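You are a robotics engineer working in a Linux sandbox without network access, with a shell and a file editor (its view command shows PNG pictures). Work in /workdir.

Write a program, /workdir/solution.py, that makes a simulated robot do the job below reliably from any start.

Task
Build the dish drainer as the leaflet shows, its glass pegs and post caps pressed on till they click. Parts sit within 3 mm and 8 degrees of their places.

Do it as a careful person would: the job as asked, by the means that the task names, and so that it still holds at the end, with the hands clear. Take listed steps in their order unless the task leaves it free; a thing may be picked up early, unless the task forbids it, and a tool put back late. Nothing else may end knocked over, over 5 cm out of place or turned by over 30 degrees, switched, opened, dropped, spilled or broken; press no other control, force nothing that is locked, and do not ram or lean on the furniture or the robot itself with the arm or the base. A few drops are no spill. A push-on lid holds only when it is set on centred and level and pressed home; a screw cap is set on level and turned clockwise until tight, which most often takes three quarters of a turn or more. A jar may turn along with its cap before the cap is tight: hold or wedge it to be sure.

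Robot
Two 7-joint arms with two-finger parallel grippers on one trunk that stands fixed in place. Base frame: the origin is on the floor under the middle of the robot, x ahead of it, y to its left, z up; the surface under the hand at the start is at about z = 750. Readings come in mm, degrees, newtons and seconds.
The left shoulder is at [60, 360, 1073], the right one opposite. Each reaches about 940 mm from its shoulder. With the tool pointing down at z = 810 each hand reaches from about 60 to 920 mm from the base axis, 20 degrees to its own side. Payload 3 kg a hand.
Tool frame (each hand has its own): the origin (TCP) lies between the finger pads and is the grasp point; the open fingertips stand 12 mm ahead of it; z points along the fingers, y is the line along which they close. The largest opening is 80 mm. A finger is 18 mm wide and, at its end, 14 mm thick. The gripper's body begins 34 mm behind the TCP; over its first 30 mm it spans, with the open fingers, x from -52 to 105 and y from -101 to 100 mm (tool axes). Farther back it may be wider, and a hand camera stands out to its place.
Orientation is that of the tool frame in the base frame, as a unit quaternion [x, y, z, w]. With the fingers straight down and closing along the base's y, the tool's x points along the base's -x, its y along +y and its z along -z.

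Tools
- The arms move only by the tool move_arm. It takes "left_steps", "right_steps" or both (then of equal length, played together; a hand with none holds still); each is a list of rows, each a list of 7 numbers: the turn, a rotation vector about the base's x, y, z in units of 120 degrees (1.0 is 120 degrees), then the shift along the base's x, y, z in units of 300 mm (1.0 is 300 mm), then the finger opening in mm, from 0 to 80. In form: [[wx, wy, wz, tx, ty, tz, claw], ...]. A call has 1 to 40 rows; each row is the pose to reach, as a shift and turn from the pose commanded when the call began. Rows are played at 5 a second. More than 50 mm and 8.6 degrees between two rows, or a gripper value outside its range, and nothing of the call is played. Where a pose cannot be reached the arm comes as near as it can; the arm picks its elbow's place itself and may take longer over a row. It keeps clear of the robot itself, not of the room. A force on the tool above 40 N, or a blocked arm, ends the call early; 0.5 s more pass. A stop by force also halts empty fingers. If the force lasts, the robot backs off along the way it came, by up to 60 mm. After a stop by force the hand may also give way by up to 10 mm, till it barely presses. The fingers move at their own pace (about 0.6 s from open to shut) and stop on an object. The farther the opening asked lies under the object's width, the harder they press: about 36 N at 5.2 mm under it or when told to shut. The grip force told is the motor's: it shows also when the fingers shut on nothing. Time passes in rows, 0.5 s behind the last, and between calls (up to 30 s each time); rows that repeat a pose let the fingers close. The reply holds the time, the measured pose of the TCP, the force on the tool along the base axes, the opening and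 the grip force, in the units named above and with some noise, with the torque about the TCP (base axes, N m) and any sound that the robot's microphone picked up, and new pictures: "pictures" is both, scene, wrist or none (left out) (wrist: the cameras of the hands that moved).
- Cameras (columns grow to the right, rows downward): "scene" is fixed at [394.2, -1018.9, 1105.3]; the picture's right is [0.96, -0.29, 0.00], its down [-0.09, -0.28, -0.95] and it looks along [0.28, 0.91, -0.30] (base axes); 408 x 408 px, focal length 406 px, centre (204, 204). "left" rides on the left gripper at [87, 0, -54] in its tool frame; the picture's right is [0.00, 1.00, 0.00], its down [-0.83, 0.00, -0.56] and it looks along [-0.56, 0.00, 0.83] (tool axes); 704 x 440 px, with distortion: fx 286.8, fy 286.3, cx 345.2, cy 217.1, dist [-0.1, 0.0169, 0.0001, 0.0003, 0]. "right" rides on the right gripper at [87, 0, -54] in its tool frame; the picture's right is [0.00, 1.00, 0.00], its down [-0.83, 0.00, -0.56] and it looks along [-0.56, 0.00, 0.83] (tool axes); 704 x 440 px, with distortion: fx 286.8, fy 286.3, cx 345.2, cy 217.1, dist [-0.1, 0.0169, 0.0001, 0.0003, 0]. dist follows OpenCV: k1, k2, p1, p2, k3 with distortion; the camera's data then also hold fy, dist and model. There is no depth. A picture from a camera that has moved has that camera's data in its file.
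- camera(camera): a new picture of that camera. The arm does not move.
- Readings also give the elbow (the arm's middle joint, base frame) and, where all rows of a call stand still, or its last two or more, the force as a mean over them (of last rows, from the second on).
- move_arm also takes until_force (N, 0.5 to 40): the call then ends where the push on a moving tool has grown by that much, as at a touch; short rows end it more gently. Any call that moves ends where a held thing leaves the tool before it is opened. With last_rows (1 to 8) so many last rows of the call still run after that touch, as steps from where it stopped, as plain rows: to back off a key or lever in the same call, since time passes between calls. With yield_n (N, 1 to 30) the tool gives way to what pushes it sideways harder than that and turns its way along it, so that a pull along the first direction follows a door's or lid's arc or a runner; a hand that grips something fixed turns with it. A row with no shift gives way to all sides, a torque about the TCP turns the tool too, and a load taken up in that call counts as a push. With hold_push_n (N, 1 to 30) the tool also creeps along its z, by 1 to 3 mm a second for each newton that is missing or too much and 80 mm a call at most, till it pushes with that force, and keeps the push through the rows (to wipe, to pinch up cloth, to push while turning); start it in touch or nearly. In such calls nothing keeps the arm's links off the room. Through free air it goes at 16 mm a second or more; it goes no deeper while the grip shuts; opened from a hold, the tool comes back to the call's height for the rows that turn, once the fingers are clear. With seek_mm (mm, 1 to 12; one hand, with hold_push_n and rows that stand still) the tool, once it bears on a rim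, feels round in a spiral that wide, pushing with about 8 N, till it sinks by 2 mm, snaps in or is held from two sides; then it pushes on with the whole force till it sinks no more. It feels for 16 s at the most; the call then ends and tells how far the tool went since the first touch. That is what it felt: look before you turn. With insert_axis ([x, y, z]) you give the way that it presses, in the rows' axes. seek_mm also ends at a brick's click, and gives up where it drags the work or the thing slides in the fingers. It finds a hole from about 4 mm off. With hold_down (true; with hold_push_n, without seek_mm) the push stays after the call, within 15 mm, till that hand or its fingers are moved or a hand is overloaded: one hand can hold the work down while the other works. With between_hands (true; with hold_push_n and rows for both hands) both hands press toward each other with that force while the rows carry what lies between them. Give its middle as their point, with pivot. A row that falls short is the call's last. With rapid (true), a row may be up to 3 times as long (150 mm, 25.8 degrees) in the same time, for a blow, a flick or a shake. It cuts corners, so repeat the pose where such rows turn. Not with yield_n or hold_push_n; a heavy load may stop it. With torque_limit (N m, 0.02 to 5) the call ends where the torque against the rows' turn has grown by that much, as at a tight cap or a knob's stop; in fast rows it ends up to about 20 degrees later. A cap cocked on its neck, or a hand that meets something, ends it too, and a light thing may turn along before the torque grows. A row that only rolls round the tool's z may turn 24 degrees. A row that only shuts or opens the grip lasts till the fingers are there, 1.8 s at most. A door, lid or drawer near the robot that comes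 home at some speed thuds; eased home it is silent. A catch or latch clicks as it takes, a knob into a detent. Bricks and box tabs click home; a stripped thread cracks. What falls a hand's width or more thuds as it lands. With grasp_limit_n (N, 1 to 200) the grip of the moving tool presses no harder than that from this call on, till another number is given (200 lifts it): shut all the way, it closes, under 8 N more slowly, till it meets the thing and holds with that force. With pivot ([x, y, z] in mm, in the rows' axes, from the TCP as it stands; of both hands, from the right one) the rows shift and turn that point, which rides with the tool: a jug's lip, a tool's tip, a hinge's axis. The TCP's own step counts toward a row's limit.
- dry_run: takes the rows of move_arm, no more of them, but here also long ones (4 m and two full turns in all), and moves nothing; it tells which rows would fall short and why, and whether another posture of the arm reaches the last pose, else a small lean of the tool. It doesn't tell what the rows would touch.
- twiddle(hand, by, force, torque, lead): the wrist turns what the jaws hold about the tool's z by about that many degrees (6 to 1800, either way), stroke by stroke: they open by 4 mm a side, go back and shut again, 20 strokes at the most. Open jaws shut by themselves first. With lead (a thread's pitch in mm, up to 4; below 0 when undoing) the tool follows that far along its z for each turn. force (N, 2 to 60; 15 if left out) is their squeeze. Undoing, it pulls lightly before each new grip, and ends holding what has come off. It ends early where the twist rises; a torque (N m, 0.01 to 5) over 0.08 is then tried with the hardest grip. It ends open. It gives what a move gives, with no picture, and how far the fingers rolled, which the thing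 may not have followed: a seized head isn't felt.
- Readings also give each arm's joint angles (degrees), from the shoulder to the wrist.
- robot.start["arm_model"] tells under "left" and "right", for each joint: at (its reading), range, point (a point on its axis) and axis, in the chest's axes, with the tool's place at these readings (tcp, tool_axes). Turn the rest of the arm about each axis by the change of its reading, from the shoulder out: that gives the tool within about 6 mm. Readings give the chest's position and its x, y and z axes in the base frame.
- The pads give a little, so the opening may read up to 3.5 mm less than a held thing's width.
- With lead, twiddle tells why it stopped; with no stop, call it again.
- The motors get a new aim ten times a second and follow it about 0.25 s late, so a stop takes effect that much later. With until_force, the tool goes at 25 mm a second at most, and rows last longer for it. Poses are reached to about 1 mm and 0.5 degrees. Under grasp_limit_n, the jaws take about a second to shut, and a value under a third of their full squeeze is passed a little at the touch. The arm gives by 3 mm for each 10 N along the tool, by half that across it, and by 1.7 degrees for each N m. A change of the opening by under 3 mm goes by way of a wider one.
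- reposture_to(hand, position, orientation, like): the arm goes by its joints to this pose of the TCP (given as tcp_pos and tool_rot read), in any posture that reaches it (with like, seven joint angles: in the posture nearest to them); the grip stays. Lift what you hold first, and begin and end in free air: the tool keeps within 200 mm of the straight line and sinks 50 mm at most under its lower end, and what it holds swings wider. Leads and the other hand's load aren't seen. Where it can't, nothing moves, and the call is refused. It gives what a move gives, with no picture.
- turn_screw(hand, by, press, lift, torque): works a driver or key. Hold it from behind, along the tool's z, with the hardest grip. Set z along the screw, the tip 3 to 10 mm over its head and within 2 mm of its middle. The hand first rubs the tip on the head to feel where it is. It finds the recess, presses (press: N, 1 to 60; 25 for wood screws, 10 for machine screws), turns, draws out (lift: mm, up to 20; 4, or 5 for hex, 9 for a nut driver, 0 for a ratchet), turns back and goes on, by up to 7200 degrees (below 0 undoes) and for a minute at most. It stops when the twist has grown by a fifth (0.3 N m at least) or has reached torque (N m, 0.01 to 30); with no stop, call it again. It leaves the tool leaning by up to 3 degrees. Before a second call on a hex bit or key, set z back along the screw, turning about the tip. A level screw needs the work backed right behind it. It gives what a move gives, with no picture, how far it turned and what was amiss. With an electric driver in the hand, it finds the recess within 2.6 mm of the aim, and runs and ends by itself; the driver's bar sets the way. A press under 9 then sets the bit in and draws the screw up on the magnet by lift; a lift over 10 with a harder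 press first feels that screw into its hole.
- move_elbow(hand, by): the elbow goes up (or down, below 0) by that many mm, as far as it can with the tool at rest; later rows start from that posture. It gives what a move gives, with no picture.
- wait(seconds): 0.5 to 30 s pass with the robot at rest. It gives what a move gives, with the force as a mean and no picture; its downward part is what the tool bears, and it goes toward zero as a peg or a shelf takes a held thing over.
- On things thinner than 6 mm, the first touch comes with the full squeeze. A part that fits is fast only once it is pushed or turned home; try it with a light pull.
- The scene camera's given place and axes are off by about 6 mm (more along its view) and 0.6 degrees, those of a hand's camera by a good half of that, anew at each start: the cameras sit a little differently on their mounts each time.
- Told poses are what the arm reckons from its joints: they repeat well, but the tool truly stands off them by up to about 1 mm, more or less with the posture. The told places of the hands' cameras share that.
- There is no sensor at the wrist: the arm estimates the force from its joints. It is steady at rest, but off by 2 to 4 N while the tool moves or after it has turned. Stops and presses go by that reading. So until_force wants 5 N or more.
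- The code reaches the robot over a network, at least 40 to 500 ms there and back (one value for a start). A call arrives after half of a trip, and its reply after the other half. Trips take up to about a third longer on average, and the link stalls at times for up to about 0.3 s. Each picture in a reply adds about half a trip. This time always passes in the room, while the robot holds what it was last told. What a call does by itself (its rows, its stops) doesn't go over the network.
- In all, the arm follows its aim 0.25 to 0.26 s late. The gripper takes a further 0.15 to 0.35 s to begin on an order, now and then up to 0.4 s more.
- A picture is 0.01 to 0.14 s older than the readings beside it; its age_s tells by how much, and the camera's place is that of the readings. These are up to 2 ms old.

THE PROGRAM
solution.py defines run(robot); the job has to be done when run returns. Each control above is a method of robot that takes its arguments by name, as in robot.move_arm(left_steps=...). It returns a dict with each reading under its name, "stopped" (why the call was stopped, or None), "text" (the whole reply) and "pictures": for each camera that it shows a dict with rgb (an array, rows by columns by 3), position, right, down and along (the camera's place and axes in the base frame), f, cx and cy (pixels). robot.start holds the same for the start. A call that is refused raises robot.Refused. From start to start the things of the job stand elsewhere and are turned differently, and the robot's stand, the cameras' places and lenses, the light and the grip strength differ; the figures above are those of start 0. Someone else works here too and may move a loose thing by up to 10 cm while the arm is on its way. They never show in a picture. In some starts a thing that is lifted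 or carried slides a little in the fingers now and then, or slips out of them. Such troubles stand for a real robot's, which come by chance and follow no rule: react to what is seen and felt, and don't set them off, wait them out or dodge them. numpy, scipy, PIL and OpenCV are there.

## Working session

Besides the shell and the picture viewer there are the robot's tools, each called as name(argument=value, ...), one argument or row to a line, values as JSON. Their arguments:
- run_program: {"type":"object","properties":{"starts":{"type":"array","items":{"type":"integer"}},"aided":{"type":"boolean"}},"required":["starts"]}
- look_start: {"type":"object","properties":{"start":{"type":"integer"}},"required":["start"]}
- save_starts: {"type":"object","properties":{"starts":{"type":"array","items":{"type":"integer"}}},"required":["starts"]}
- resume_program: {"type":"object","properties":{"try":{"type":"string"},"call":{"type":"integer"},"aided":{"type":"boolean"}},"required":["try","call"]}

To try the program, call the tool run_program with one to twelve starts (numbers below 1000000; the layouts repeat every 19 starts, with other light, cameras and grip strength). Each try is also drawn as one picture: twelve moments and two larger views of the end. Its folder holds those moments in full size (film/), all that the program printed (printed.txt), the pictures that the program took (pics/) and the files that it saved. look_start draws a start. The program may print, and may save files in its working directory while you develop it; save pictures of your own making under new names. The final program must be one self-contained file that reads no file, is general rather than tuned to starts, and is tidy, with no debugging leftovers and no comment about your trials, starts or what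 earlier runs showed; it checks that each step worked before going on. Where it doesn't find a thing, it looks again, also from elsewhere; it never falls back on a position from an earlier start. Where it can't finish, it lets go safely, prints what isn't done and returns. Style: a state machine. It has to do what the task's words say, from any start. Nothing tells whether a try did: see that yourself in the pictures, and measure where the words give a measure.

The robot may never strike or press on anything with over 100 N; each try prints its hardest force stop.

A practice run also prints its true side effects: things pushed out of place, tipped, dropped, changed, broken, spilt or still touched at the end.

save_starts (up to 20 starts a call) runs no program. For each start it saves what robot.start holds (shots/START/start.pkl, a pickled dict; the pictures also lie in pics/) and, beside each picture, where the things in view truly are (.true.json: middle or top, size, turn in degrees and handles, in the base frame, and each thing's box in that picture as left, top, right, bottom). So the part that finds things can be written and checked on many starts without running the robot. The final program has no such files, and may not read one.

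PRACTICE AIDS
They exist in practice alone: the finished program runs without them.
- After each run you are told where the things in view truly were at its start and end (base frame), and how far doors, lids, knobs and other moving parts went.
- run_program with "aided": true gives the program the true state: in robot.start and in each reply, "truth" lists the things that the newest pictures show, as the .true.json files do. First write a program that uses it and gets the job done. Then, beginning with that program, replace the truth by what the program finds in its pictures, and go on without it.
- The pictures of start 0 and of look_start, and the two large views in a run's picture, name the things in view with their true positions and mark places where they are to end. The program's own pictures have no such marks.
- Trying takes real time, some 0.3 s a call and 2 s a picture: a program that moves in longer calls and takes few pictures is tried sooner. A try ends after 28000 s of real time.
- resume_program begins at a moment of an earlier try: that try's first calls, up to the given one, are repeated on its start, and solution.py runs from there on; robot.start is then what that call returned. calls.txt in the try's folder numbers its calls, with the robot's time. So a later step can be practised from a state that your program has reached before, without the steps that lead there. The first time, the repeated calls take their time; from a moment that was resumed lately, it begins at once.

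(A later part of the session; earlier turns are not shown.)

```bash
cd /workdir && cat src/g_plan.py
```

```text
# ---------------------------------------------------------------- planning

HAND_POINTS = HAND.skin(13)
FINGER_MARGINS, FINGER_COSTS = (1.25, 2.5, 5, 9), np.array([3.0, 1.5, 0.4, 0.0])
TIP_CLEARANCE = 1.3
STEEPEST = 67                   # how far the tool may lean


@cache
def finger_points(opening):
    return finger_shape(opening).skin(5)


@dataclass(eq=False)
class Grip:
    """A way to hold a part: the tool in the part's frame, the width there, and how much higher it would still hold."""
    at: np.ndarray
    width: float
    slack: float
    cost: float


def grips(kind, spots, width, slack, frame=np.eye(4), tilts=range(-165, 181, 15)):
    """The grips at spots (x, z, cost) of a frame, at every tilt that keeps the hand off the part."""
    found, points = [], kind.shape.skin(4)
    for (x, z, cost), tilt in itertools.product(spots, tilts):
        at = frame @ tool_pose((x, 0, z), 0, tilt)
        if not HAND.holds(apply(inverse(at), points), 2).any():
            found.append(Grip(at, width, slack, cost))
    return found


GRIPS = {
    HOOP: grips(HOOP, [(0, 58, 0)], 6, 8) + grips(HOOP, [(0, 73, 3)], 6, 4, tilts=[0]),
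    PEG: grips(PEG, [(0, 64, 0), (0, 70, 0.4), (0, 40, 0.6)], 13, 10),
    CUP: (grips(CUP, [(0, 74, 0), (0, 81, 0.4), (0, 67, 0.3)], 54, 8) + grips(CUP, [(0, 44, 0.6)], 52, 8)
          + grips(CUP, [(0, 16, 1)], 49, 8)),
    POST: grips(POST, [(0, 101, 0)], 9, 8) + grips(POST, [(0, 73, 0.5), (0, 50, 0.8)], 16, 10),
    LONG_RAIL: grips(LONG_RAIL, [(x, 6, abs(x) / 30) for x in range(-105, 106, 15)], 22, 15),
    SHORT_RAIL: grips(SHORT_RAIL, [(x, 6, abs(x) / 30) for x in range(-45, 46, 15)], 22, 15),
    CAP: grips(CAP, [(0, 14, 0), (0, 16, 0.3), (0, 8, 0.5), (0, 1, 1)], 21, 8),
}
# Further grips, for parts that have fallen over.
ON_EDGE = pose((0, 0, 6), turn((90, 0, 0)))
ODD_GRIPS = {
    HOOP: (grips(HOOP, [(0, 56, 1)], 19, 14, flat(0, 0, 0, 90), (-65, -60, -45, -40, 40, 45, 60, 65))
           + grips(HOOP, [(0, 42, 1)], 19, 13, flat(0, 0, 0, 90), (-120, -105, -90, -75, 75, 90, 105, 120))
           + grips(HOOP, [(0, 12, 1), (-38, 10, 1), (38, 10, 1), (-40, 44, 1.5), (40, 44, 1.5)], 6, 8)),
    PEG: grips(PEG, [(0, 12, 1)], 14, 10),
    POST: grips(POST, [(0, 10, 1), (0, 30, 1)], 16, 10) + grips(POST, [(0, 112, 1)], 9, 8),
    LONG_RAIL: grips(LONG_RAIL, [(x, z, 1) for x in (-90, -45, 0, 45, 90) for z in (-12, 12)], 12, 6, ON_EDGE),
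    SHORT_RAIL: grips(SHORT_RAIL, [(x, z, 1) for x in (-45, 0, 45) for z in (-12, 12)], 12, 6, ON_EDGE),
}


def alike(kind, at):
    """The poses that a part cannot be told apart in."""
    return np.array([at @ flat(0, 0, 0, spin) for spin in range(0, 360, 15 if kind.is_round else 180)])


def lowered(kind, at):
    """A low resting pose, and the same a little higher for fingers that reach below the part."""
    return np.concatenate([alike(kind, shifted(at, rise * UP)) for rise in (2, 10)])


def toppling(kind, at):
    """Leaning poses from which a part falls into a low resting pose when it is let go."""
    centre, points = pose(Part(kind, at).centre), kind.hull.skin(10)
    leans = [centre @ pose(rotation=turn(turn((0, 0, way))[0] * kind.topple)) @ inverse(centre)
             for way in range(0, 360, 30)]
    poses = np.concatenate([tip @ alike(kind, at)[::1 + 2 * kind.is_round] for tip in leans])
    poses[:, 2, 3] += apply(at, points)[:, 2].min() + 6 - apply_each(poses, points)[..., 2].min(1)
    return poses


def nearest_alike(kind, at, present):
    """Of those poses, the one that takes the least turn from the present one."""
    if kind.is_round:
        return pose(at[:3, 3], swing(present[:3, 2], at[:3, 2]) @ present[:3, :3])
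    return max(alike(kind, at), key=lambda other: other[:3, 0] @ present[:3, 0])


def lean(poses):
    """How far the tool is from pointing straight down."""
    return np.degrees(np.arccos(np.clip(-poses[..., 2, 2], -1, 1)))


def hand_cost(arm, relief, poses):
    """How awkward and how cramped each pose is for the arm and the hand; endless where it cannot be had."""
    cost, joints = arm.posture(poses)
    cost[relief.depth(joints, [12])[0] > 0] = np.inf
    possible = np.isfinite(cost)
    clear = relief.depth(apply_each(poses[possible], HAND_POINTS), (6, 12, 22)) < [[-3], [-6], [-12]]
    cost[possible] += np.array([np.inf, 2.0, 0.6, 0.0])[clear.sum(0)]
    return cost


def release_cost(arm, relief, poses, width):
    cost = hand_cost(arm, relief, poses) + excess(lean(poses), 0, STEEPEST) + lean(poses) / 20
    clear = relief.depth(apply_each(poses, finger_points(width + 8)), FINGER_MARGINS) < -0.5
    return cost + np.r_[np.inf, FINGER_COSTS][clear.sum(0)]


@dataclass
class Transfer:
    """One pick and place: the tool's pose at the pick, and the pose that the part is to get. Width 0 drags it."""
    cost: float
    arm: Arm
    part: Part
    grasp: np.ndarray
    grip: np.ndarray        # the tool in the part's frame once the fingers have squared it
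    width: float
    opening: float
    goal: np.ndarray = None
    seat: np.ndarray = None     # its place in the drainer; none if it is only set down elsewhere
    topples: bool = False       # it is let go leaning


def grasps(arm, relief, part):
    """For each grip, the best way in which an arm can take up a part with it."""
    at, tries = part.at, []
    usable = GRIPS[part.kind] + ODD_GRIPS.get(part.kind, []) * bool(part.tilt > 20)
    if part.kind.is_round and part.tilt > 1:
        at = at @ flat(0, 0, 0, np.degrees(np.arctan2(at[2, 1], at[2, 0])))
    for frame, grip in itertools.product(alike(part.kind, at), usable):
        tool = frame @ grip.at
        if lean(tool) < STEEPEST and abs(tool[2, 1]) < (0.25 if part.kind.is_round else 0.72):
            level = pose(tool[:3, 3], swing(tool[:3, 1], tool[:3, 1] * [1, 1, 0]) @ tool[:3, :3])
            tries.append((grip, tool, level))
    found, best = [], {}
    for width, gap in itertools.product({grip.width for grip, _, _ in tries}, (8, 4.5)):
        group = [entry for entry in tries if entry[0].width == width]
        points = apply_each(np.array([level for _, _, level in group]), finger_points(width + 2 * gap))
        squeezed = apply_each(np.array([level for _, _, level in group]), finger_points(width))
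        rises = np.maximum(relief.depth(points, FINGER_MARGINS), relief.depth(squeezed, [0])) + TIP_CLEARANCE
        for (grip, tool, level), rise in zip(group, np.maximum(rises.T, 0)):
            costs = FINGER_COSTS + 1.5 * excess(rise, 0.4 * grip.slack, grip.slack)
            cost = costs.min() + grip.cost + 3 * abs(tool[2, 1]) + (8 - gap) / 5 + lean(level) / 30
            if np.isfinite(cost):
                grasp = shifted(level, rise[costs.argmin()] * UP)
                held = inverse(part.at) @ tool @ inverse(level) @ grasp
                found.append((grip, Transfer(cost, arm, part, grasp, held, width, width + 2 * gap)))
    if found:
        for (grip, transfer), cost in zip(found, hand_cost(arm, relief, np.array([t.grasp for _, t in found]))):
            transfer.cost += cost + sum(3 for tool in part.failed if norm(offset(tool, transfer.grasp)) < 12)
            if transfer.cost < (best[grip].cost if grip in best else np.inf):
                best[grip] = transfer
    return list(best.values())


def cost_of(transfer):
    return transfer.cost if transfer else np.inf


def best_transfer(choices, relief, goals):
    """Of several grasps, the one that best brings the part to one of the goals."""
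    best = None
    for choice in sorted(choices, key=cost_of):
        if choice.cost >= cost_of(best) - 0.3:
            break
        near = goals[lean(goals @ choice.grip) < STEEPEST]
        if len(near):
            costs = choice.cost + release_cost(choice.arm, relief, near @ choice.grip, choice.width)
            if costs.min() < cost_of(best):
                best = replace(choice, cost=costs.min(), goal=near[costs.argmin()])
    return best


def route(arm, relief, goal, load):
    """Poses that lead up, across and down to a goal, no higher than the things on the way call for."""
    start, best = arm.ready if arm.resting else arm.at, None
    tips = np.vstack([finger_points(arm.width), finger_points(arm.opening), load])
    aside = (520, arm.sign * 200, (start[2, 3] + goal[2, 3]) / 2)
    for toll, via in ((0, []), (60, [pose(aside, start[:3, :3]), pose(aside, goal[:3, :3])])):
        path = np.array([start, *arm.path([start, *via, goal], 12)])
        rise = np.max([relief.depth(apply_each(path, tips), [15])[0],
                       relief.depth(apply_each(path, HAND_POINTS), [4])[0],
                       relief.depth(arm.posture(path)[1], [0])[0]], 0)
        rise[np.cumprod(rise > 500) > 0] = 0
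        height = np.max(path[:, 2, 3] + rise) + 22
        if best is None or height + toll < best[0]:
            best = height + toll, height, via
    _, height, via = best
    if height > 1180:
        raise Blocked("no clear way")
    up, *across = (shifted(at, max(height - at[2, 3], 0) * UP) for at in (start, *via, goal))
    ascent, descent = [up, up] * bool(height > start[2, 3]), [across[-1], goal] * bool(height > goal[2, 3])
    return [start] * arm.resting + ascent + across + descent


def close_poses(arm, relief, tool):
    """Two poses, side by side behind one of the tool's, that look at what lies between its fingers there."""
    found = []
    for side in (-1, 1):
        tries = np.array([shifted(nudged(tool, (0, side * aside, -80, 0, 0, 0)), rise * UP)
                          for rise in range(0, 151, 25) for aside in (55, 20, -10)])
        clear = relief.depth(apply_each(tries, finger_points(80)), [10])[0] < -10
        found += list(tries[clear & np.isfinite(hand_cost(arm, relief, tries))][:1])
    return found or [shifted(tool, 80 * UP)]


def round_poses(arm, relief, spot):
    """Poses from which an arm's camera looks down on a spot from several sides."""
    found, fingers = [], finger_points(80)
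    for way in ((-120, -110), (-120, 110), (30, 110), (30, -110)):
        place = np.add(spot[:2], way)
        tries = np.array([camera_pose((*(place + back * unit((560, arm.sign * 200) - place)), TABLE + height), 0, pitch)
                          for back in (0, 50, 100, 150) for height, pitch in ((240, 22), (300, 22), (300, 0), (380, 22))])
        clear = relief.depth(apply_each(tries, fingers), [15])[0] < (-130 if arm.held_width else -50)
        found += list(tries[clear & np.isfinite(hand_cost(arm, relief, tries))][:1])
    return found


def side_poses(arm, holder, relief, points, screens):
    """Poses from which an arm's camera sees points of what the other arm holds from the side; the best first."""
    poses, costs, fingers, across = [], [], finger_shape(80), holder.at[:3, 1]
    for span, elevation, yaw, pitch in itertools.product((240, 320, 400), (25, 35, 50), range(0, 360, 15), (0, -20)):
        way = turn((0, 0, yaw)) @ turn((0, elevation, 0)) @ [1, 0, 0]
        poses.append(camera_pose(points.mean(0) - span * way, yaw, pitch))
        costs.append(span / 100 - pitch / 50 - 5 * abs(way @ across))
    poses = np.array(poses)
    apart = norm(arm.posture(poses)[1][:, :, None] - holder.posture(holder.at[None])[1]).min((1, 2))
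    costs = costs + hand_cost(arm, relief, poses) + excess(apart, 220, 110)
    costs[relief.depth(apply_each(poses, fingers.skin(9)), [15])[0] > -15] = np.inf
    for k in np.flatnonzero(np.isfinite(costs)):
        eye = poses[k] @ Camera.NOMINAL
        local = apply(inverse(eye), points)
        seen = (np.abs(local[:, :2]) < local[:, 2:] * (1.1, 0.7)).all(1)
        costs[k] -= 10 * np.mean(seen & unscreened(eye[:3, 3], points, [(fingers, poses[k]), *screens]))
    return poses[np.argsort(costs)[:np.isfinite(costs).sum()]]


def resting_places(kind, posture, inland, reliefs, crews):
    """Poses all over the table at which a part can be set down; first the roomy ones that each crew reaches well."""
    height = np.max([relief.layers[0][::2, ::2] for relief in reliefs], 0)
    levels = [TABLE, TABLE + PLATE]
    if kind is HOOP and posture is LYING:       # it also lies across empty slots
        height, levels = ndimage.grey_closing(height, 15), levels + [TABLE + 21]
    bare = sum(ndimage.distance_transform_edt(np.abs(height - level) < 1.5) * CELL for level in levels)
    bare = np.minimum(bare, inland - 20).astype(np.float32)
    room = ndimage.distance_transform_edt(height < TABLE + 35) * CELL
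    merit = np.minimum(room, 130) / 25 + np.minimum(bare, 45) / 15 + np.minimum(inland, 120) / 50
    for arms in crews:
        merit -= np.maximum(np.min([arm.span(MAP_X, MAP_Y) for arm in arms], 0) - 660, 0) / 25
    cells, extent, places = np.argwhere(bare[::3, ::3] > 12) * 3, kind.extent(posture)[:2], []
    yaws = [0] if kind.is_round and posture is UPRIGHT else np.arange(12) * (30 if posture is LYING else 15)
    for yaw in yaws:
        spine = np.linspace(-0.5, 0.5, 15)[:, None] * (turn((0, 0, yaw))[:2, :2] @ (extent - extent.min())) / CELL
        fitting = cells[sample(bare, (cells[:, None] + spine)[..., ::-1]).min(1) > 0.65 * extent.min() + 6]
        if kind.is_round and posture is LYING:
            track = np.outer((-100, 100), turn((0, 0, yaw))[:2, 1]) / CELL
            fitting = fitting[sample(inland, (fitting[:, None] + track)[..., ::-1]).min(1) > 0]
        while len(fitting):
            cell = tuple(fitting[merit[tuple(fitting.T)].argmax()])
            places.append((merit[cell], kind.resting(posture, MAP_X[cell], MAP_Y[cell], height[cell], yaw)))
            fitting = fitting[norm(fitting - cell) * CELL > 45 + 6 * len(yaws)]
    return [at for _, at in sorted(places, key=lambda place: -place[0])]


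class Planner:
    """Chooses which part goes where next, with which arm and grip."""
    DETOUR = 4.0                # what setting a part down on the way is reckoned to cost
    AWKWARD = 7.0               # the cost from which that is thought of

    def __init__(self, scene, arms):
        self.scene, self.arms = scene, arms

    def choices(self, relief, part):
        return [choice for arm in self.arms for choice in grasps(arm, relief, part)]

    def direct(self, relief, part, seats):
        """For each seat the best transfer straight to it, if there is one."""
        choices = self.choices(relief, part)
        found = [best_transfer(choices, relief, alike(part.kind, self.scene.base @ seat)) for seat in seats]
        return [transfer and replace(transfer, seat=seat) for transfer, seat in zip(found, seats)]

    def stops(self, part, seats, posture, variants):
        """Places where a part can be set down on its way to the seats, the roomiest first, each with its transfer."""
        now, later = self.scene.relief(part), self.scene.when_due(part.kind).relief(part)
        choices = self.choices(now, part)
        if not choices:
            return
        givers = {choice.arm for choice in choices if choice.cost < min(map(cost_of, choices)) + 1.5}
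        spans = {arm: min(arm.span(*(self.scene.base @ seat)[:2, 3]) for seat in seats) for arm in self.arms}
        takers = [arm for arm in self.arms if spans[arm] <= max(min(spans.values()), 720)]
        for place in resting_places(part.kind, posture, self.scene.inland, (now, later), (givers, takers)):
            if first := best_transfer(choices, now, variants(part.kind, place)):
                yield Part(part.kind, place), replace(first, topples=variants is toppling)

    def best_stop(self, part, seats, limit, posture, variants):
        """The best transfer to a place from which the part, once it is due, reaches a seat within a cost."""
        later, best = self.scene.when_due(part.kind).relief(part), None
        for weighed, (stop, first) in enumerate(itertools.islice(self.stops(part, seats, posture, variants), 40), 1):
            onward = min(map(cost_of, self.direct(later, stop, seats)))
            if posture is LYING and onward > self.AWKWARD:
                onward = min(onward, self.DETOUR + cost_of(self.best_stop(stop, seats, np.inf, UPRIGHT, alike)))
            first.cost = first.cost / 3 + onward
            if onward < limit and first.cost < cost_of(best):
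                best = first
            if cost_of(best) < 1 + self.DETOUR * (posture is LYING) + weighed / 4:
                break
        return best

    def detour(self, part, seats, limit=np.inf):
        """A transfer that stands a part elsewhere or, failing that, lays it down so that it can be stood up."""
        postures = (UPRIGHT,) if part.kind in RAILS else (UPRIGHT, LYING)
        ways = list(zip(postures, (alike, lowered)))
        ways += [(posture, toppling) for posture in postures if part.kind.extent(posture)[2] < 25]
        for posture, variants in ways if part.tilt > 20 else ways[:1]:
            if transfer := self.best_stop(part, seats, limit, posture, variants):
                return transfer
        return None

    def dragging(self, part):
        """A pull with the shut fingertips, pressed on a part, to where there is room to grasp it."""
        relief, fingers = self.scene.relief(part), finger_points(0)
        points = apply(part.at, part.kind.shape.skin(5))
        tops = np.c_[points[:, :2], Relief(0 * self.scene.ground, [(part.kind.shape, part.at)]).height(points, [2])[0]]
        crest = [top for top in tops if top[2] > tops[norm((tops - top)[:, :2]) < 9, 2].max() - 2]
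        crest = sorted(crest, key=lambda top: norm((top - points.mean(0))[:2]))[::len(crest) // 6 + 1]
        tools = np.array([tool_pose(top, yaw, pitch) @ pose((0, 0, -12)) for top in crest
                          for pitch in (0, -25) for yaw in range(0, 360, 30)])
        costs, sunk = norm(tools[:, :3, 3] - points.mean(0)) / 15, max(relief.depth(points, [0])[0], 0)
        ways = [length * turn((0, 0, yaw))[0] for length in (25, 50, 80) for yaw in range(0, 360, 20)]
        ways = [0 * UP] + [way for way in ways
                           if relief.depth(points + np.linspace(0, way, 12)[:, None], [0]).max() < sunk + 2
                           and sample(self.scene.inland, ((part.centre + way)[:2] - Relief.ORIGIN)[::-1] / CELL) > 40]
        gains = [min(map(cost_of, self.choices(relief, Part(part.kind, shifted(part.at, way)))), default=np.inf)
                 + 3 * np.mean(relief.height(points + way, [10, 20, 35]) > points[:, 2] + 3) for way in ways]
        for way in np.array(ways)[np.argsort(gains)[:np.sum(np.array(gains) + 1 < gains[0])]]:
            sweep = np.concatenate([pose(share * way) @ tools for share in (0, 0.25, 0.5, 0.75, 1)])
            caught = np.where(relief.depth(apply_each(sweep, fingers), [2])[0] > -3, np.inf, 0)
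            totals = [costs + (hand_cost(arm, relief, sweep) + caught).reshape(5, -1).max(0) for arm in self.arms]
            arm, tool = np.unravel_index(np.argmin(totals), np.shape(totals))
            if np.isfinite(totals[arm][tool]):
                return Transfer(0, self.arms[arm], part, tools[tool], inverse(part.at) @ tools[tool], 0, 0,
                                shifted(part.at, way))
        return None

    def unfitting(self, part):
        """A transfer that takes a fitted part out again, if it keeps the hands from a loose one."""
        trial, locked = copy.copy(self.scene), any(kind is CAP for kind, _ in self.scene.fitted)
        trial.fitted = [(kind, seat) for kind, seat in self.scene.fitted if kind.clicks or locked and kind in FRAME]
        if not self.choices(trial.relief(part), part):
            return None
        for kind, seat in sorted(self.scene.fitted, key=lambda entry: -distance(self.scene.base @ entry[1], part.at)):
            trial.fitted.append((kind, seat))
            if not self.choices(trial.relief(part), part):
                if kind in FRAME and any(other in RAILS for other, _ in self.scene.fitted):
                    kind, seat = [entry for entry in self.scene.fitted if entry[0] in RAILS][-1]
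                return self.detour(self.scene.mark_loose(kind, seat), [seat])
        return None

    def crowding(self, part):
        """How far a hand over the part may reach over the base."""
        return max(125 - self.scene.off_base(part), 0)

    def emptying(self, due):
        """A transfer that gets a later part out of the drainer, where it has fallen."""
        for kind, seats in STEPS[KINDS.index(due) + 1:]:
            for part in self.scene.stock(kind):
                if self.scene.off_base(part) < 0:
                    if transfer := self.detour(part, seats) or self.dragging(part) or self.unfitting(part):
                        return transfer
        return None

    def clearing(self, due):
        """A transfer that brings a later part to a better place while there is still room to get at it."""
        for kind, seats in STEPS[KINDS.index(due) + 1:]:
            for part in self.scene.stock(kind):
                if not part.moves and (part.tilt > 20 or self.crowding(part)):
                    now = min(map(cost_of, self.choices(self.scene.relief(part), part)), default=np.inf)
                    later = min(map(cost_of, self.direct(self.scene.when_due(kind).relief(part), part, seats)))
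                    if later > now + 3 and (transfer := self.detour(part, seats, later - 2)):
                        return transfer
        return None

    def next_transfer(self, kind, seats):
        """Share out the parts among the open seats, and begin with the hardest pair."""
        parts = self.scene.stock(kind)
        table = [self.direct(self.scene.relief(part), part, seats) for part in parts]
        costs = np.array([[min(cost_of(transfer), 12) for transfer in row] for row in table])
        urgency = costs + [[self.crowding(part) / 10] for part in parts]
        for row, column in sorted(zip(*linear_sum_assignment(costs)), key=lambda pair: -urgency[pair]):
            part, transfer = parts[row], table[row][column]
            if cost_of(transfer) > self.AWKWARD + 2 * part.moves:
                transfer = self.detour(part, [seats[column]], cost_of(transfer) - self.DETOUR) or transfer
            if transfer := transfer or min(table[row], key=cost_of) or self.dragging(part) or self.unfitting(part):
                return transfer
        return None
```

```bash
cd /workdir && cat src/h_job.py
```

```text
# ---------------------------------------------------------------- the job

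# Places (x, y, yaw) of the cameras for a look over the table, and for a second one from elsewhere.
SCANS = [
    {"right": [(470, -380, 0), (660, -380, 0), (660, -120, 0), (470, -120, 0)],
     "left": [(470, 120, 0), (660, 120, 0), (660, 330, 0), (470, 330, 0)]},
    {"right": [(380, -470, -25), (570, -500, -25), (700, -250, 10), (400, -100, 25)],
     "left": [(380, 100, -25), (600, 30, -15), (700, 240, 10), (400, 320, 25)]},
]
FIRM = (0.8, 0.2, 0.8, 0.3, 0.5, 0.2)       # how well a part's place in the fingers is known, in the tool's axes
SUNK = (1, 0.2, 2, 0.3, 1.5, 0.2)           # the same once it is known to have slid down by about so much
SLID = (5, 0.3, 5, 1, 8, 0.3)               # the same after it has slid any way
TIPPED = (0, 0, 0, 0, 3, 0)                 # the same if it may have turned between the pads
AIMS = [(0, 0), (0, 0), (0.8, 0.8), (-0.8, -0.8)]       # where to aim, miss after miss
HOVER = 24                                  # how high above its mate a part is measured
PATIENCE = 30                               # setbacks before giving up
MOST_TRANSFERS = 80
SEARCHES = 3                                # how often in a row the table is searched for a part to go on with


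class State(Enum):
    SURVEY = auto()
    CHOOSE = auto()
    LOOK_ROUND = auto()
    SEARCH = auto()
    INSPECT = auto()
    DRAG = auto()
    GRASP = auto()
    CARRY = auto()
    ALIGN = auto()
    INSERT = auto()
    PRESS = auto()
    PRESS_TOP = auto()
    BACK_OUT = auto()
    SET_DOWN = auto()
    RELEASE = auto()
    VERIFY = auto()
    RECOVER = auto()
    FINISH = auto()
    DONE = auto()


class Job:
    """The state machine: each state is a method that does its step, checks it and names the next state."""

    def __init__(self, robot):
        self.robot = robot
        self.arms = [Arm(robot, "left"), Arm(robot, "right")]
        self.scene = Scene()
        self.planner = Planner(self.scene, self.arms)
        self.plan = None
        self.step = None            # the kind of part whose turn it is
        self.sought = None          # the kind of part to look for, and the spot where it was last
        self.spot = None
        self.misses = self.setbacks = self.transfers = self.dead_ends = 0

    def run(self):
        state = State.SURVEY
        while state is not State.DONE:
            try:
                state = getattr(self, state.name.lower())()
            except Dropped:
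                back = (self.plan.part.at - self.held)[:3, 3]
                self.lose(Part(self.kind, shifted(self.held, min(norm(back), 40) * unit(back))))
                state = self.setback(f"the {self.kind.name} slipped out of the fingers", State.RECOVER)
            except (Blocked, self.robot.Refused) as trouble:
                state = State.DONE if state is State.FINISH else self.setback(trouble, State.RECOVER)

    def setback(self, what, state):
        print(f"Setback: {what}")
        self.setbacks += 1
        return state if self.setbacks < PATIENCE else State.FINISH

    def lose(self, part):
        self.sought, self.spot, self.step = part.kind, part.centre, None

    # ------------------------------------------------------------ moving and looking

    @property
    def arm(self):
        return self.plan.arm

    @property
    def kind(self):
        return self.plan.part.kind

    @property
    def held(self):
        """The pose of the part in the fingers."""
        return self.arm.at @ inverse(self.plan.grip)

    @property
    def gap(self):
        """How high the held part is above its goal."""
        return (self.held - self.plan.goal)[2, 3]

    def over_goal(self, height):
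        """The tool's pose that holds the part so far above its goal."""
        return shifted(self.plan.goal @ self.plan.grip, height * UP)

    def other(self, arm):
        return self.arms[arm is self.arms[0]]

    def surroundings(self, arm):
        other = self.other(arm)
        return self.scene.relief(more=other.bodies + ([(self.kind.hull, self.held)] if other.held_width else []))

    def route(self, arm, goal):
        load = apply(inverse(self.plan.grip), self.kind.hull.skin(10)) if arm.held_width else np.zeros((0, 3))
        return route(arm, self.surroundings(arm), goal, load)

    def can_travel(self, arm, goal):
        try:
            return arm.reaches(self.route(arm, goal))
        except Blocked:
            return False

    def travel(self, arm, goal):
        arm.move(*self.route(arm, goal), step=30 if arm.held_width else 45)
        arm.raise_elbow()

    def park(self, arm):
        if not arm.resting:
            self.travel(arm, arm.ready)
            arm.unwind()
            arm.move(arm.rest)

    def look(self, arm):
        return arm.look(self.other(arm).bodies)

    def scan(self, places):
        """Pictures of the whole table, from high above all that stands on it."""
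        views = []
        for arm in self.arms:
            arm.opening = 80.0
            for x, y, yaw in places[arm.side]:
                arm.move(camera_pose((x, y, 1070), yaw, 22))
                views.append(self.look(arm))
            arm.move(arm.ready)
            arm.raise_elbow()
            arm.unwind()
            arm.move(arm.rest)
        return views

    def close_views(self, arm, tool):
        """Pictures of the spot that lies between the fingers at a pose of the tool, one after the other."""
        for at in close_poses(arm, self.surroundings(arm), tool):
            self.travel(arm, at)
            yield self.look(arm)

    def views_round(self, arm, spot):
        """Pictures of a spot from above, from several sides."""
        views = []
        for at in round_poses(arm, self.surroundings(arm), spot):
            self.travel(arm, at)
            views.append(self.look(arm))
        return views

    def side_views(self):
        """A picture of the held part by the other hand, if that can get a look at it."""
        watcher, points = self.other(self.arm), apply(self.held, self.kind.hull.skin(8))
        watcher.opening = 80.0
        screens = self.scene.bodies() + self.arm.bodies
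        for at in side_poses(watcher, self.arm, self.surroundings(watcher), points, screens)[:6]:
            if self.can_travel(watcher, at):
                self.travel(watcher, at)
                view = self.look(watcher)
                self.park(watcher)
                return [view]
        return []

    def locate_drainer(self, views):
        return self.scene.track_base(best_views(views, self.scene.base[:3, 3])) or self.scene.find_base(views)

    def fit_held(self, views, spread):
        """The pose in which the pictures show the held part, sought round about, and how well they show it."""
        shape, grip, screens = self.kind.shape, self.plan.grip, self.scene.bodies()
        at = search(shape, self.kind.colour, self.held, spread, views, screens, grip)
        return fit_closely(shape, at, spread, views, screens, grip)

    def gauge(self, views):
        """The pose of the held part, how well the pictures show it, and whether it has moved in the fingers."""
        starts = [(self.held, FIRM)] + [(shifted(self.held, -way * UP), SUNK) for way in range(3, 31, 3)]
        firm, *moved = [fit_closely(self.kind.shape, at, spread, views, self.scene.bodies(), self.plan.grip)
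                        for at, spread in starts]
        slid = max(*moved, self.fit_held(views, SLID), key=lambda entry: entry[1])
        self.note = [*self.note, firm[1], slid[1], offset(self.arm.at, slid[0] @ self.plan.grip)[[0, 2, 4]]]
        return (*slid, True) if slid[1] > firm[1] + 0.08 / len(views) else (*firm, False)

    def bear_down(self):
        """From a touch, press ever harder until the click."""
        lowest = shifted(self.arm.at, -16 * UP)
        for force in (14, 20, 26):
            if not self.arm.clicked and self.arm.read("force")[2] < 30:
                self.arm.touch(lowest, max(force - self.arm.read("force")[2], 5), step=1.5)
                self.note = *self.note, force, (self.arm.at - lowest)[:3, 3] - 16 * UP, self.arm.read("force")[2], self.arm.heard

    # ------------------------------------------------------------ the states

    def survey(self):
        for arm in self.arms:
            arm.move(shifted(arm.at, (0, arm.sign * 300 - arm.at[1, 3], 0)), arm.rest)
        views = []
        for places in SCANS:
            views += self.scan(places)
            for arm in self.arms:
                calibrate_on_fingers(arm.camera, [view for view in views if view.camera is arm.camera])
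            if self.scene.find_base(views):
                self.scene.base = calibrate_on_base(self.scene.base, views)
                self.scene.chart_room(views)
                for kind in (HOOP, POST, PEG, LONG_RAIL, SHORT_RAIL, CUP, CAP):
                    self.scene.find(kind, views)
                return State.CHOOSE
        print("The drainer's base was not found.")
        return State.FINISH

    def choose(self):
        due = next((kind for kind in KINDS if self.scene.open_seats(kind)), None)
        self.transfers += 1
        if due is None or self.transfers > MOST_TRANSFERS:
            return State.FINISH
        self.sought, self.spot, self.misses = None, None, 0
        self.plan = self.planner.emptying(due) or due is not self.step and self.planner.clearing(due)
        if not self.plan:
            self.step = due
            self.plan = self.scene.stock(due) and self.planner.next_transfer(due, self.scene.open_seats(due))
        self.dead_ends = 0 if self.plan else self.dead_ends + 1
        if self.plan:
            return State.INSPECT
        self.scene.loose = [part for part in self.scene.loose if part.kind is not due]
        self.sought = due
        return self.setback(f"no {due.name} is at hand", State.SEARCH if self.dead_ends <= SEARCHES else State.FINISH)

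    def look_round(self):
        """Look for a lost part round about the spot where it was last."""
        self.arm.opening = 80.0
        views = self.views_round(self.arm, self.spot)
        if len(views) > 1:
            self.scene.track_base(views)
            self.scene.find(self.sought, views, self.spot, SURE + 0.05)
        return State.SEARCH if self.scene.missing(self.sought) else State.CHOOSE

    def search(self):
        """Look for a part all over the table."""
        for arm in self.arms:
            self.park(arm)
        views = []
        for places, least in zip(SCANS, (SURE, LIKELY)):
            views += self.scan(places)
            self.locate_drainer(views)
            self.scene.find(self.sought, views, self.spot, least)
            if not self.scene.missing(self.sought):
                return State.CHOOSE
        print(f"A {self.sought.name} was not found.")
        return State.CHOOSE if self.scene.stock(self.sought) or self.sought is not self.step else State.FINISH

    def inspect(self):
        """Look at the chosen part from close by, and plan its grasp anew from there."""
        part = self.plan.part
        self.park(self.other(self.arm))
        views = list(self.close_views(self.arm, self.plan.grasp))
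        if self.scene.off_base(part) < 0:
            self.scene.track_base(views)
        seen = reviewed(part, views, self.scene.bodies(part))
        self.note = seen.merit, offset(part.at, seen.at)
        if seen.merit < SURE + 0.08 * max(len(part.failed) - 1, 0):
            self.scene.loose.remove(part)
            self.scene.ruled_out.append(part)
            self.lose(part)
            return self.setback(f"a {part.kind.name} is not where it was seen", State.LOOK_ROUND)
        part.at = seen.at
        if self.plan.seat is not None and not part.kind.clicks and (seat := self.scene.seat_of(part)) is not None:
            self.scene.mark_fitted(part, seat)
            return State.CHOOSE
        if not self.plan.width:
            return State.DRAG
        relief = self.scene.relief(part)
        plan = best_transfer(grasps(self.arm, relief, part), relief, alike(part.kind, self.plan.goal))
        if not plan:
            return self.setback(f"a {part.kind.name} lies otherwise than it seemed", State.CHOOSE)
        self.plan = replace(plan, seat=self.plan.seat, topples=self.plan.topples)
        return State.GRASP

    def drag(self):
        """Press the shut fingertips on the part and pull it to where there is room."""
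        arm, plan = self.arm, self.plan
        arm.shut()
        self.travel(arm, shifted(plan.grasp, 20 * UP))
        if arm.touch(shifted(plan.grasp, -8 * UP), 6):
            low = shifted(arm.at, -2.5 * UP)
            arm.play(arm.path([arm.at, low, shifted(low, (self.over_goal(0) - plan.grasp)[:3, 3])], 4))
        arm.move(shifted(arm.at, 30 * UP), step=8)
        self.scene.loose.remove(plan.part)
        self.lose(Part(self.kind, plan.goal))
        return State.LOOK_ROUND

    def grasp(self):
        arm, plan = self.arm, self.plan
        arm.open(plan.opening)
        top = apply(plan.part.at, self.kind.hull.skin(20))[:, 2].max()
        above = shifted(plan.grasp, max(top + 20 - plan.grasp[2, 3], 20) * UP)
        self.travel(arm, above)
        merit = plan.part.fitted([self.look(arm)], (1, 1, 1, 1, 1, 1), self.scene.bodies(plan.part)).merit
        self.note = [merit]
        if merit < 0.35 and not plan.part.failed:
            return self.miss_grasp("it has moved", above)
        arm.settle(above, within=1.0)
        if arm.touch(plan.grasp, 8) and distance(arm.at, plan.grasp) > 3.5:
            return self.miss_grasp("the fingers met something on the way down", above)
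        arm.shut()
        if not -4 < arm.width - plan.width < 2.5:
            return self.miss_grasp(f"the fingers shut to {arm.width} mm", above)
        plan.grip = nudged(plan.grip, offset(plan.grasp, arm.at) * (1, 0, 1, 0, 1, 0))
        arm.held_width = arm.width
        self.scene.loose.remove(plan.part)
        arm.move(shifted(arm.at, 25 * UP), step=6)
        return State.CARRY

    def miss_grasp(self, what, above):
        self.plan.part.failed += (self.plan.grasp,)
        self.arm.open(self.plan.opening)
        self.arm.move(above, step=10)
        return self.setback(f"{self.kind.name}: {what}", State.INSPECT)

    def carry(self):
        self.travel(self.arm, self.over_goal(self.kind.depth + HOVER))
        return State.SET_DOWN if self.plan.seat is None else State.ALIGN

    def put_back(self, why):
        """Return the held part to where it was taken, to grasp it anew."""
        self.plan.part.failed += (self.plan.grasp,)
        self.plan = replace(self.plan, seat=None, goal=self.plan.part.at)
        return self.setback(why, State.CARRY)

    def align(self):
        """Measure the part against its seat; from the side as well, where one camera cannot tell."""
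        if self.misses == len(AIMS):
            return self.put_back(f"the {self.kind.name} does not go in")
        views, load = [self.look(self.arm)], [(self.kind.shape, self.held)]
        if not self.scene.track_base(views, load):
            self.locate_drainer(self.views_round(self.arm, self.scene.base[:3, 3]))
            self.plan.goal = nearest_alike(self.kind, self.scene.base @ self.plan.seat, self.plan.goal)
            self.misses += 1
            return self.setback("the drainer is not where it was", State.CARRY)
        held, quality, moved = self.gauge(views)
        if self.kind in RAILS or self.misses or moved or quality < CLEAR or self.plan.part.tilt > 20:
            views += self.side_views()
            self.scene.track_base(views, load)
            held = self.gauge(views)[0]
        self.plan.grip = inverse(held) @ self.arm.at
        seat = self.scene.seat_pose(self.kind, self.plan.seat, views, load)
        self.plan.goal = shifted(nearest_alike(self.kind, seat, held), (*AIMS[self.misses], 0))
        return State.INSERT

    def insert(self):
        arm, depth = self.arm, self.kind.depth
        ends = np.outer((-0.45, 0.45), (self.kind.size[0], 0, 0))
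        arm.heard = ""
        arm.move(self.over_goal(depth + 10), self.over_goal(depth + 4), step=10)
        arm.settle(self.over_goal(depth + 3), apply(inverse(self.plan.grip), ends))
        touched = self.kind in RAILS and arm.touch(self.over_goal(depth - 9), 8)
        if self.kind in RAILS and not touched:
            tipped = self.fit_held([self.look(arm)], TIPPED)[0]
            if norm(apply(tipped, ends) - apply(self.held, ends)).max() > 4:
                return self.setback(f"one end of the {self.kind.name} missed its post", State.BACK_OUT)
        touched = touched or arm.touch(self.over_goal(-6), 8)
        if depth - 4 < self.gap < depth + 2:
            self.note = *self.note, "wiggle", self.gap
            arm.wiggle(twist=0 if self.kind.is_round else 100 / self.kind.size[0])
            touched = arm.touch(self.over_goal(-6), 6)
        self.note = *self.note, touched, offset(self.plan.goal, self.held), arm.heard
        if self.gap > depth - 4:
            return self.setback(f"the {self.kind.name} stopped {self.gap:.0f} mm above its seat", State.BACK_OUT)
        return State.PRESS if self.kind is PEG else State.RELEASE

    def press(self):
        """Press the part home while the fingers hold it."""
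        self.bear_down()
        return State.RELEASE

    def press_top(self):
        """Press the part home with the tips of the shut fingers."""
        arm, above = self.arm, self.arm.at
        arm.shut()
        tips = apply(above, finger_shape(0).skin(4))
        tip = tips[tips[:, 2] < tips[:, 2].min() + 1].mean(0)
        contact = shifted(above, apply(self.plan.part.at, self.kind.size[2] * UP) - tip)
        arm.move(shifted(contact, 8 * UP), step=10)
        if arm.touch(shifted(contact, -10 * UP), 6):
            self.note = [(arm.at - contact)[:3, 3]]
            self.bear_down()
        arm.move(shifted(arm.at, 10 * UP), above, step=8)
        return State.VERIFY

    def back_out(self):
        self.misses += 1
        self.arm.move(shifted(self.arm.at, (self.kind.depth + HOVER - self.gap) * UP), step=6)
        return State.ALIGN

    def set_down(self):
        views = [self.look(self.arm)]
        held, _, moved = self.gauge(views)
        if moved:
            held = self.gauge(views + self.side_views())[0]
        self.plan.grip = inverse(held) @ self.arm.at
        self.arm.move(self.over_goal(self.kind.depth + 10), step=10)
        self.arm.settle(self.over_goal(self.kind.depth + 5), within=1.0)
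        self.arm.touch(self.over_goal(-5), 6, step=3)
        self.note = *self.note, self.gap
        return State.RELEASE

    def release(self):
        arm = self.arm
        self.plan.part.at = self.held
        self.scene.loose.append(self.plan.part)
        arm.open(self.plan.width + 8)
        top = apply(self.held, self.kind.hull.skin(20))[:, 2].max()
        back = nudged(arm.at, (0, 0, -15 * (lean(arm.at) > 35), 0, 0, 0))
        arm.move(back, back, shifted(back, max(top + 25 - back[2, 3], 25) * UP), step=10)
        unpressed = self.kind.clicks and self.plan.seat is not None and not self.arm.clicked
        return State.PRESS_TOP if unpressed else State.VERIFY

    def verify(self):
        """Look whether the part sits in its place; if not, it counts as loose again."""
        part, seat, views = self.plan.part, self.plan.seat, []
        if self.plan.topples:
            self.scene.loose.remove(part)
            self.lose(part)
            return State.LOOK_ROUND
        if seat is None:
            part.at, part.moves = self.plan.goal, part.moves + 1
            return State.CHOOSE
        for view in self.close_views(self.arm, self.over_goal(0)):
            views.append(view)
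            self.scene.track_base(views)
            due = Part(part.kind, nearest_alike(part.kind, self.scene.base @ seat, part.at))
            seen = due.fitted(views, (1.5, 1.5, 1.5, 2, 2, 1), self.scene.bodies(part))
            self.note = *self.note, seen.merit, offset(due.at, seen.at)
            if self.arm.clicked if part.kind.clicks else seen.merit > LIKELY and self.scene.seat_of(seen) is seat:
                self.scene.mark_fitted(part, seat)
                return State.CHOOSE
        return self.setback(f"the {part.kind.name} does not sit in its place", State.CHOOSE)

    def recover(self):
        """Get clear after a stop or a slip, and take up the work from what is there now."""
        for arm in self.arms:
            arm.play([arm.at])
            if not arm.resting:
                arm.play(arm.path([arm.at, shifted(arm.at, max(TABLE + 230 - arm.at[2, 3], 0) * UP)], 15))
        if self.scene.ground is None:
            return State.SURVEY
        if not self.plan:
            return State.CHOOSE
        if self.arm.held_width:
            return State.CARRY
        self.plan.part.failed += (self.plan.grasp,)
        return State.LOOK_ROUND if self.sought else State.CHOOSE

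    def finish(self):
        """Put back what is still held, and take the hands away."""
        for kind in KINDS:
            if self.scene.open_seats(kind):
                print(f"Not done: {len(self.scene.open_seats(kind))} x {kind.name}")
        if self.plan and self.arm.held_width:
            above = shifted(self.plan.grasp, 40 * UP)
            self.travel(self.arm, above)
            self.arm.touch(self.plan.grasp, 6)
            self.arm.open(self.plan.opening)
            self.arm.move(above, step=10)
        for arm in self.arms:
            self.park(arm)
        return State.DONE


def run(robot):
    Job(robot).run()
```

```bash
cd /workdir && cat dev/off.py dev/det.py dev/plan.py dev/ed.py dev/sum.py dev/t.py; ls dev/cache runs | tr '\n' ' '; df -h . | tail -1; free -m
```

```text
import sys,time,glob; sys.path.insert(0,'/workdir/dev')
from show import *
exec(compile(''.join(open(f).read() for f in sorted(glob.glob('/workdir/src/*.py'))),'/workdir/build.py','exec'))
open('/workdir/build.py','w').write(''.join(open(f).read() for f in sorted(glob.glob('/workdir/src/*.py'))))
np.set_printoptions(precision=2,suppress=True,linewidth=200)
S=[0,1,4,7,8,10,11,12,13,15,16,17,18]
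def mkviews(s):
    D=load(s);cams={'left':Camera(),'right':Camera()};vs=[]
    for sh in D['shots']:
        p=sh['pic'];told=pose(p['position'],Rotation.from_matrix(np.array([p['right'],p['down'],p['along']]).T).as_matrix())@inverse(Camera.NOMINAL)
        told[:3,3]=(told[:3,3]+sh['pose'][0])/2
        v=View(cams[sh['hand']],p,told,80);v.rgb=p['rgb'];vs.append(v)
    return D,cams,vs
def draw(v,items,scale=1):
    im=cv2.resize(bright(v.rgb),None,fx=scale,fy=scale,interpolation=cv2.INTER_CUBIC)
    for sh,at in items:
        T=inverse(v.eye)@at;eye=inverse(T)[:3,3];X,Tn,fa=sh.outline(eye);uv,ok=v.project(apply(T,X))
        for p in (uv[ok&fa&~sh.hides(X,eye,-.4)]+.5)*scale-.5:cv2.circle(im,tuple(int(round(x)) for x in p),1,(255,0,0),-1)
    return im[::-1,::-1]
def pp(at): return np.r_[at[:3,3],heading(at),angle(at[:3,2],UP)].round(1)
import os
def survey_data(s,run=None):
    if run is None and s in S:
        D,cams,vs=mkviews(s);return D,cams,vs[:4]+vs[8:12]+vs[4:8]+vs[12:18]
    D=load(s,run or '007');cams={'left':Camera(),'right':Camera()};vs=[]
    for sh in D['shots']:
        v=View(cams[sh['hand']],sh['pic'],sh['tool'],sh['w']);v.rgb=sh['pic']['rgb'];v.tag=sh['tag'];vs.append(v)
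    return D,cams,vs
def calibrated(s,run=None):
    D,cams,vs=survey_data(s,run);f=f'/workdir/dev/cache/cal{s}{run}.pkl'
    if not os.path.exists(f):
        rv,lv,sv=vs[:4],vs[4:8],vs[:8]
        calibrate_on_fingers(cams['right'],rv);calibrate_on_fingers(cams['left'],lv)
        x,y,a=patches(colour_map(sv,'green',762),300,190,1,range(0,180,3))[0]
        c=[search(BASE,None,flat(x,y,750,a+k),(4,4,0,0,0,1.5),sv[2:6]) for k in(0,180)];at=c[rate(BASE,None,c,sv,2).argmax()]
        body=Estimate(at,(5,5,.3,0,0,2));mounts={c:Estimate(c.mount,(2,2,2,.3,.3,.3)) for c in cams.values()}
        adjust([Sighting(v,BASE,body,mount=mounts[v.camera]) for v in sv]+finger_sightings(rv,mounts[cams['right']])+finger_sightings(lv,mounts[cams['left']]))
        pickle.dump(({h:(mounts[c].at,c.wood) for h,c in cams.items()},body.at),open(f,'wb'))
    m,B=pickle.load(open(f,'rb'))
    for h in cams: cams[h].mount,cams[h].wood=m[h]
    return D,cams,vs,B
def ray(v,uv):
    r=cv2.undistortPoints(((np.array(uv,float)-v.centre)/v.focal).reshape(-1,1,2),np.eye(3),np.array(v.distortion))[0,0]
    return v.eye[:3,3],v.eye[:3,:3]@[*r,1]
KN={k.name:k for k in KINDS}
def scene_of(s):
    b,g,t,tr,lf,ps=pickle.load(open(f'/workdir/dev/cache/scene{s}.pkl','rb'));sc=Scene();sc.base,sc.ground,sc.table=b,np.where(g<800,np.minimum(g,775),g),t
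    sc.inland=(ndimage.distance_transform_edt(sc.table)*CELL).astype(np.float32);sc.trays=list(zip((TRAY,RAIL_TRAY),tr));sc.leaflet=[(LEAFLET,lf)];sc.loose=[Part(KN[n],a) for n,a in ps];return sc
class FakeRobot:
    start=pickle.load(open('/workdir/shots/5/start.pkl','rb'))
def arms(): return [Arm(FakeRobot,s) for s in ('left','right')]
def top(sc,marks=()):
    h=sc.relief().layers[0]-750;im=cv2.applyColorMap(np.clip(np.sqrt(np.maximum(h,0))*18,0,255).astype(np.uint8),cv2.COLORMAP_TURBO)[...,::-1].copy()
    im[~np.kron(sc.table,np.ones((2,2),bool))]//=2
    for p,c in [(p.centre,(255,255,255)) for p in sc.stock(CAP)]+[(m,(255,0,255)) for m in marks]:
        cv2.circle(im,tuple(((p[:2]-Relief.ORIGIN)/1.25).astype(int)[::-1].tolist()),12,c,2)
    return im[60:660,60:1120][::-1,::-1]
class Run:
    def __init__(s,name):
        s.D=pickle.load(open(sorted(glob.glob(f'/workdir/runs/{name}/shots.pkl') or glob.glob(f'/workdir/runs/{name}*/shots.pkl'))[-1],'rb'));s.sh=s.D['shots'];s.cams={h:Camera() for h in ('left','right')}
        for h,c in s.cams.items(): c.mount,c.wood=s.sh[-1]['state']['cams'][h]
    def view(s,k):
        x=s.sh[k];p=dict(x['pic']);p['rgb']=cv2.imdecode(p['rgb'],1);o,w,_=x['state']['arms']['left' if x['hand']=='right' else 'right']
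        v=View(s.cams[x['hand']],p,x['tool'],x['w'],[(HAND,o),(finger_shape(w),o)]);v.rgb=p['rgb'];return v
    def scene(s,k):
        t=s.sh[k]['state'];sc=Scene();sc.base,sc.ground,sc.table=t['base'],s.D['ground'],s.D['table']
        sc.inland=(ndimage.distance_transform_edt(sc.table)*CELL).astype(np.float32);sc.trays=list(zip((TRAY,RAIL_TRAY),t['trays']));sc.leaflet=[(LEAFLET,a) for a in t['leaflet']];sc.loose=[Part(KN[n],a,m,mv) for n,a,m,mv in t['loose']]
        sc.fitted=[(KN[n],dict(STEPS)[KN[n]][i]) for n,i in t['fitted']];return sc
    def plan(s,k): return s.sh[k]['state']['plan']
    def part(s,k,sc): return min(sc.loose,key=lambda q:distance(q.at,s.plan(k)['at']))
    def held(s,k): p=s.plan(k);return s.sh[k]['state']['arms'][p['arm']][0]@inverse(p['grip'])
def crop(v,items,point,half=110,scale=2):
    im=draw(v,items,scale);u=(v.size-1-v.project(apply(inverse(v.eye),point))[0])*scale
    return cv2.getRectSubPix(np.ascontiguousarray(im),(int(2*half*scale),)*2,tuple(map(float,u)))
def planned(R,k,half=100,scale=1.5):
    p=R.plan(k);kind=KN[p['kind']];return crop(R.view(k),[(kind.shape,p['at'])],Part(kind,p['at']).centre,half,scale)
from off import *
from multiprocessing import Pool
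def one(s):
    D,c,vs,B=calibrated(s);sv=vs[:8];t0=time.time();sc=Scene();sc.base=B;sc.chart_room(sv);o=f'{s} L{pp(sc.leaflet[0][1])[[0,1,3]].round()} {fit(LEAFLET,sc.leaflet[0][1],(2,2,2,0,0,0),sv)[1]:.1f}'
    for k in (HOOP,POST,PEG,LONG_RAIL,SHORT_RAIL,CUP,CAP):
        sc.find(k,sv);st=sc.stock(k);T=[t for t in D['truth'] if t['name']==k.name]
        e=[min([np.linalg.norm(p.centre-t['centre']) for p in st]+[99]) for t in T]
        rest=[p.merit for p in sc.tried if not any(p.overlaps(q) for q in sc.loose)]
        o+=f" | {k.name.split()[-1] if 'rail' not in k.name else k.name[:2]}{'!'*sc.missing(k)} {max(e+[0]):.0f} m{min([p.merit for p in st]+[1]):.2f}"+(f"/{max(rest):.2f}" if rest else '')+''.join(f' t{p.tilt:.0f}' for p in st if p.tilt>8)
    pickle.dump((sc.base,sc.ground,sc.table,[a for _,a in sc.trays],sc.leaflet[0][1],[(p.kind.name,p.at) for p in sc.loose]),open(f'cache/scene{s}.pkl','wb'))
    return o.replace('m0.','m.')+f' {time.time()-t0:.0f}s'
if __name__=='__main__':
    for o in Pool(2).imap(one,[int(a) for a in sys.argv[1:]] or range(19)):print(o)
from off import *
from multiprocessing import Pool
def one(s):
    sc=scene_of(s);P=Planner(sc,arms());t0=time.time();o=f'{s}:'
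    for kind in KINDS:
        o+=' |'
        while sc.stock(kind):
            seats=sc.open_seats(kind)
            t=(len(seats)==len(dict(STEPS)[kind]) and P.clearing(kind)) or P.next_transfer(kind,seats)
            if not t: o+=' NONE';sc.loose.remove(sc.stock(kind)[0]);sc.fitted.append((kind,seats[0]));continue
            o+=f' {t.arm.side[0]}{t.cost:.0f}'+(f'/{lean(t.grasp):.0f}>{lean(t.goal@t.grip):.0f}' if max(lean(t.grasp),lean(t.goal@t.grip))>18 else '');sc.loose.remove(t.part)
            if t.seat is None:
                p=Part(t.part.kind,t.goal,moves=t.part.moves+1);sc.loose.append(p);o+=f'[{p.kind.name.split()[1]} {p.centre[0]:.0f},{p.centre[1]:.0f}{" L"*int(p.tilt>45)}]'
            else: sc.fitted.append((kind,t.seat))
    return o+f' {time.time()-t0:.0f}s'
if __name__=='__main__':
    for o in Pool(2).imap(one,[int(a) for a in sys.argv[1:]] or range(19)):print(o,flush=True)
def sub(f,a,b):
    f='/workdir/'+f;s=open(f).read();assert s.count(a)==1,(f,a,s.count(a));open(f,'w').write(s.replace(a,b))
def span(f,a,b,new):
    f='/workdir/'+f;s=open(f).read();i=s.index(a);j=s.index(b,i+1) if b else len(s);open(f,'w').write(s[:i]+new+s[j:])
import sys,glob,re
for d in sorted(glob.glob(f'/workdir/runs/{sys.argv[1]}_start*'),key=lambda d:int(d.split('start')[1])):
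    s=d.split('start')[1]
    if sys.argv[2:] and s not in sys.argv[2:]:continue
    out=[];pic=0
    for n,l in enumerate(open(d+'/log.txt'),1):
        if m:=re.search(r'#\d+-(\d+)',l):pic=m[1]
        if l.startswith('SAID') and 'Not done' not in l or 'Error' in l:
            t=re.sub(r'SAID |Setback: |the |plate |glass |corner |cutlery |stopped in row \d+ |force on tool passed its limit at |\(readings.*|; .*','',l.strip())
            t=re.sub(r'force on tool passed its limit at \d+.*','force',t)[:50]
            if out and out[-1][1]==t:out[-1][2]+=1
            else:out.append([f'L{n}#{pic}',t,1])
    print(s+':',' | '.join(f'{a} {t}'+(f' x{c}' if c>1 else '') for a,t,c in out))
from off import *
import json
fs=sorted(glob.glob('../runs/015_start109/pics/*.json'))[3:11];cams={h:Camera() for h in('left','right')};vs=[];sh=[]
for f in fs:
    p=json.load(open(f));p['rgb']=cv2.imread(f[:-4]+'png')[...,::-1];h=f.split('_')[-1][:-5]
    told=pose(p['position'],Rotation.from_matrix(np.array([p['right'],p['down'],p['along']]).T).as_matrix())@inverse(Camera.NOMINAL)
    v=View(cams[h],p,told,80);v.rgb=p['rgb'];vs.append(v);sh.append(dict(pic=dict(p,rgb=cv2.imencode('.png',p['rgb'])[1]),hand=h,tool=told,w=80))
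pickle.dump(sh,open('cache/s109.pkl','wb'))
for h,c in cams.items():calibrate_on_fingers(c,[v for v in vs if v.camera is c])
sc=Scene();sc.find_base(vs);sc.base=calibrate_on_base(sc.base,vs);sc.chart_room(vs)
for k in (HOOP,POST,PEG,LONG_RAIL,SHORT_RAIL,CUP):sc.find(k,vs)
print([(p.centre.round().tolist(),round(p.tilt),round(float(p.merit),2)) for p in sorted(sc.tried,key=lambda p:-p.merit)[:6]])
sc.loose=[p for p in sc.loose if p.kind is not CUP]
print([Part(CUP,a).centre.round().tolist() for a in sc.guesses(CUP,vs,3)],Part(CUP,flat(570,474,750)).settled(vs,sc.bodies()).merit,cams['left'].wood)
mont([draw(vs[3],[]),(255*vs[3].colour('cream')).astype(np.uint8)[::-1,::-1]],2,scale=.8)
dev/cache: cal0None.pkl cal10None.pkl cal11None.pkl cal12None.pkl cal13None.pkl cal14None.pkl cal15None.pkl cal16None.pkl cal17None.pkl cal18None.pkl cal1None.pkl cal2None.pkl cal3None.pkl cal4006.pkl cal4None.pkl cal5None.pkl cal6None.pkl cal7None.pkl cal8None.pkl cal9None.pkl s109.pkl scene0.pkl scene1.pkl scene10.pkl scene11.pkl scene12.pkl scene13.pkl scene14.pkl scene15.pkl scene16.pkl scene17.pkl scene18.pkl scene2.pkl scene3.pkl scene4.pkl scene5.pkl scene6.pkl scene7.pkl scene8.pkl scene9.pkl  runs: 002_start1 003_start0 004_start1 004_start11 004_start12 005_start0 005_start10 005_start13 005_start15 005_start16 005_start17 005_start18 005_start4 005_start7 005_start8 006_start4 007_start14 007_start2 007_start3 007_start5 007_start6 007_start9 008_start4 009_start4 010_start4 011_start4 012_start0 012_start1 012_start4 013_start0 013_start1 013_start11 013_start12 013_start2 013_start3 013_start4 013_start5 013_start6 013_start8 014_start0 014_start10 014_start11 014_start13 014_start15 014_start18 014_start2 014_start3 014_start4 014_start7 015_start100 015_start101 015_start102 015_start103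 015_start104 015_start105 015_start106 015_start107 015_start108 015_start109 015_start110 015_start111 /dev/vda        252G  5.9G   76G   8% /
               total        used        free      shared  buff/cache   available
Mem:            3987         378        3031          13         820        3608
Swap:              0           0           0
```

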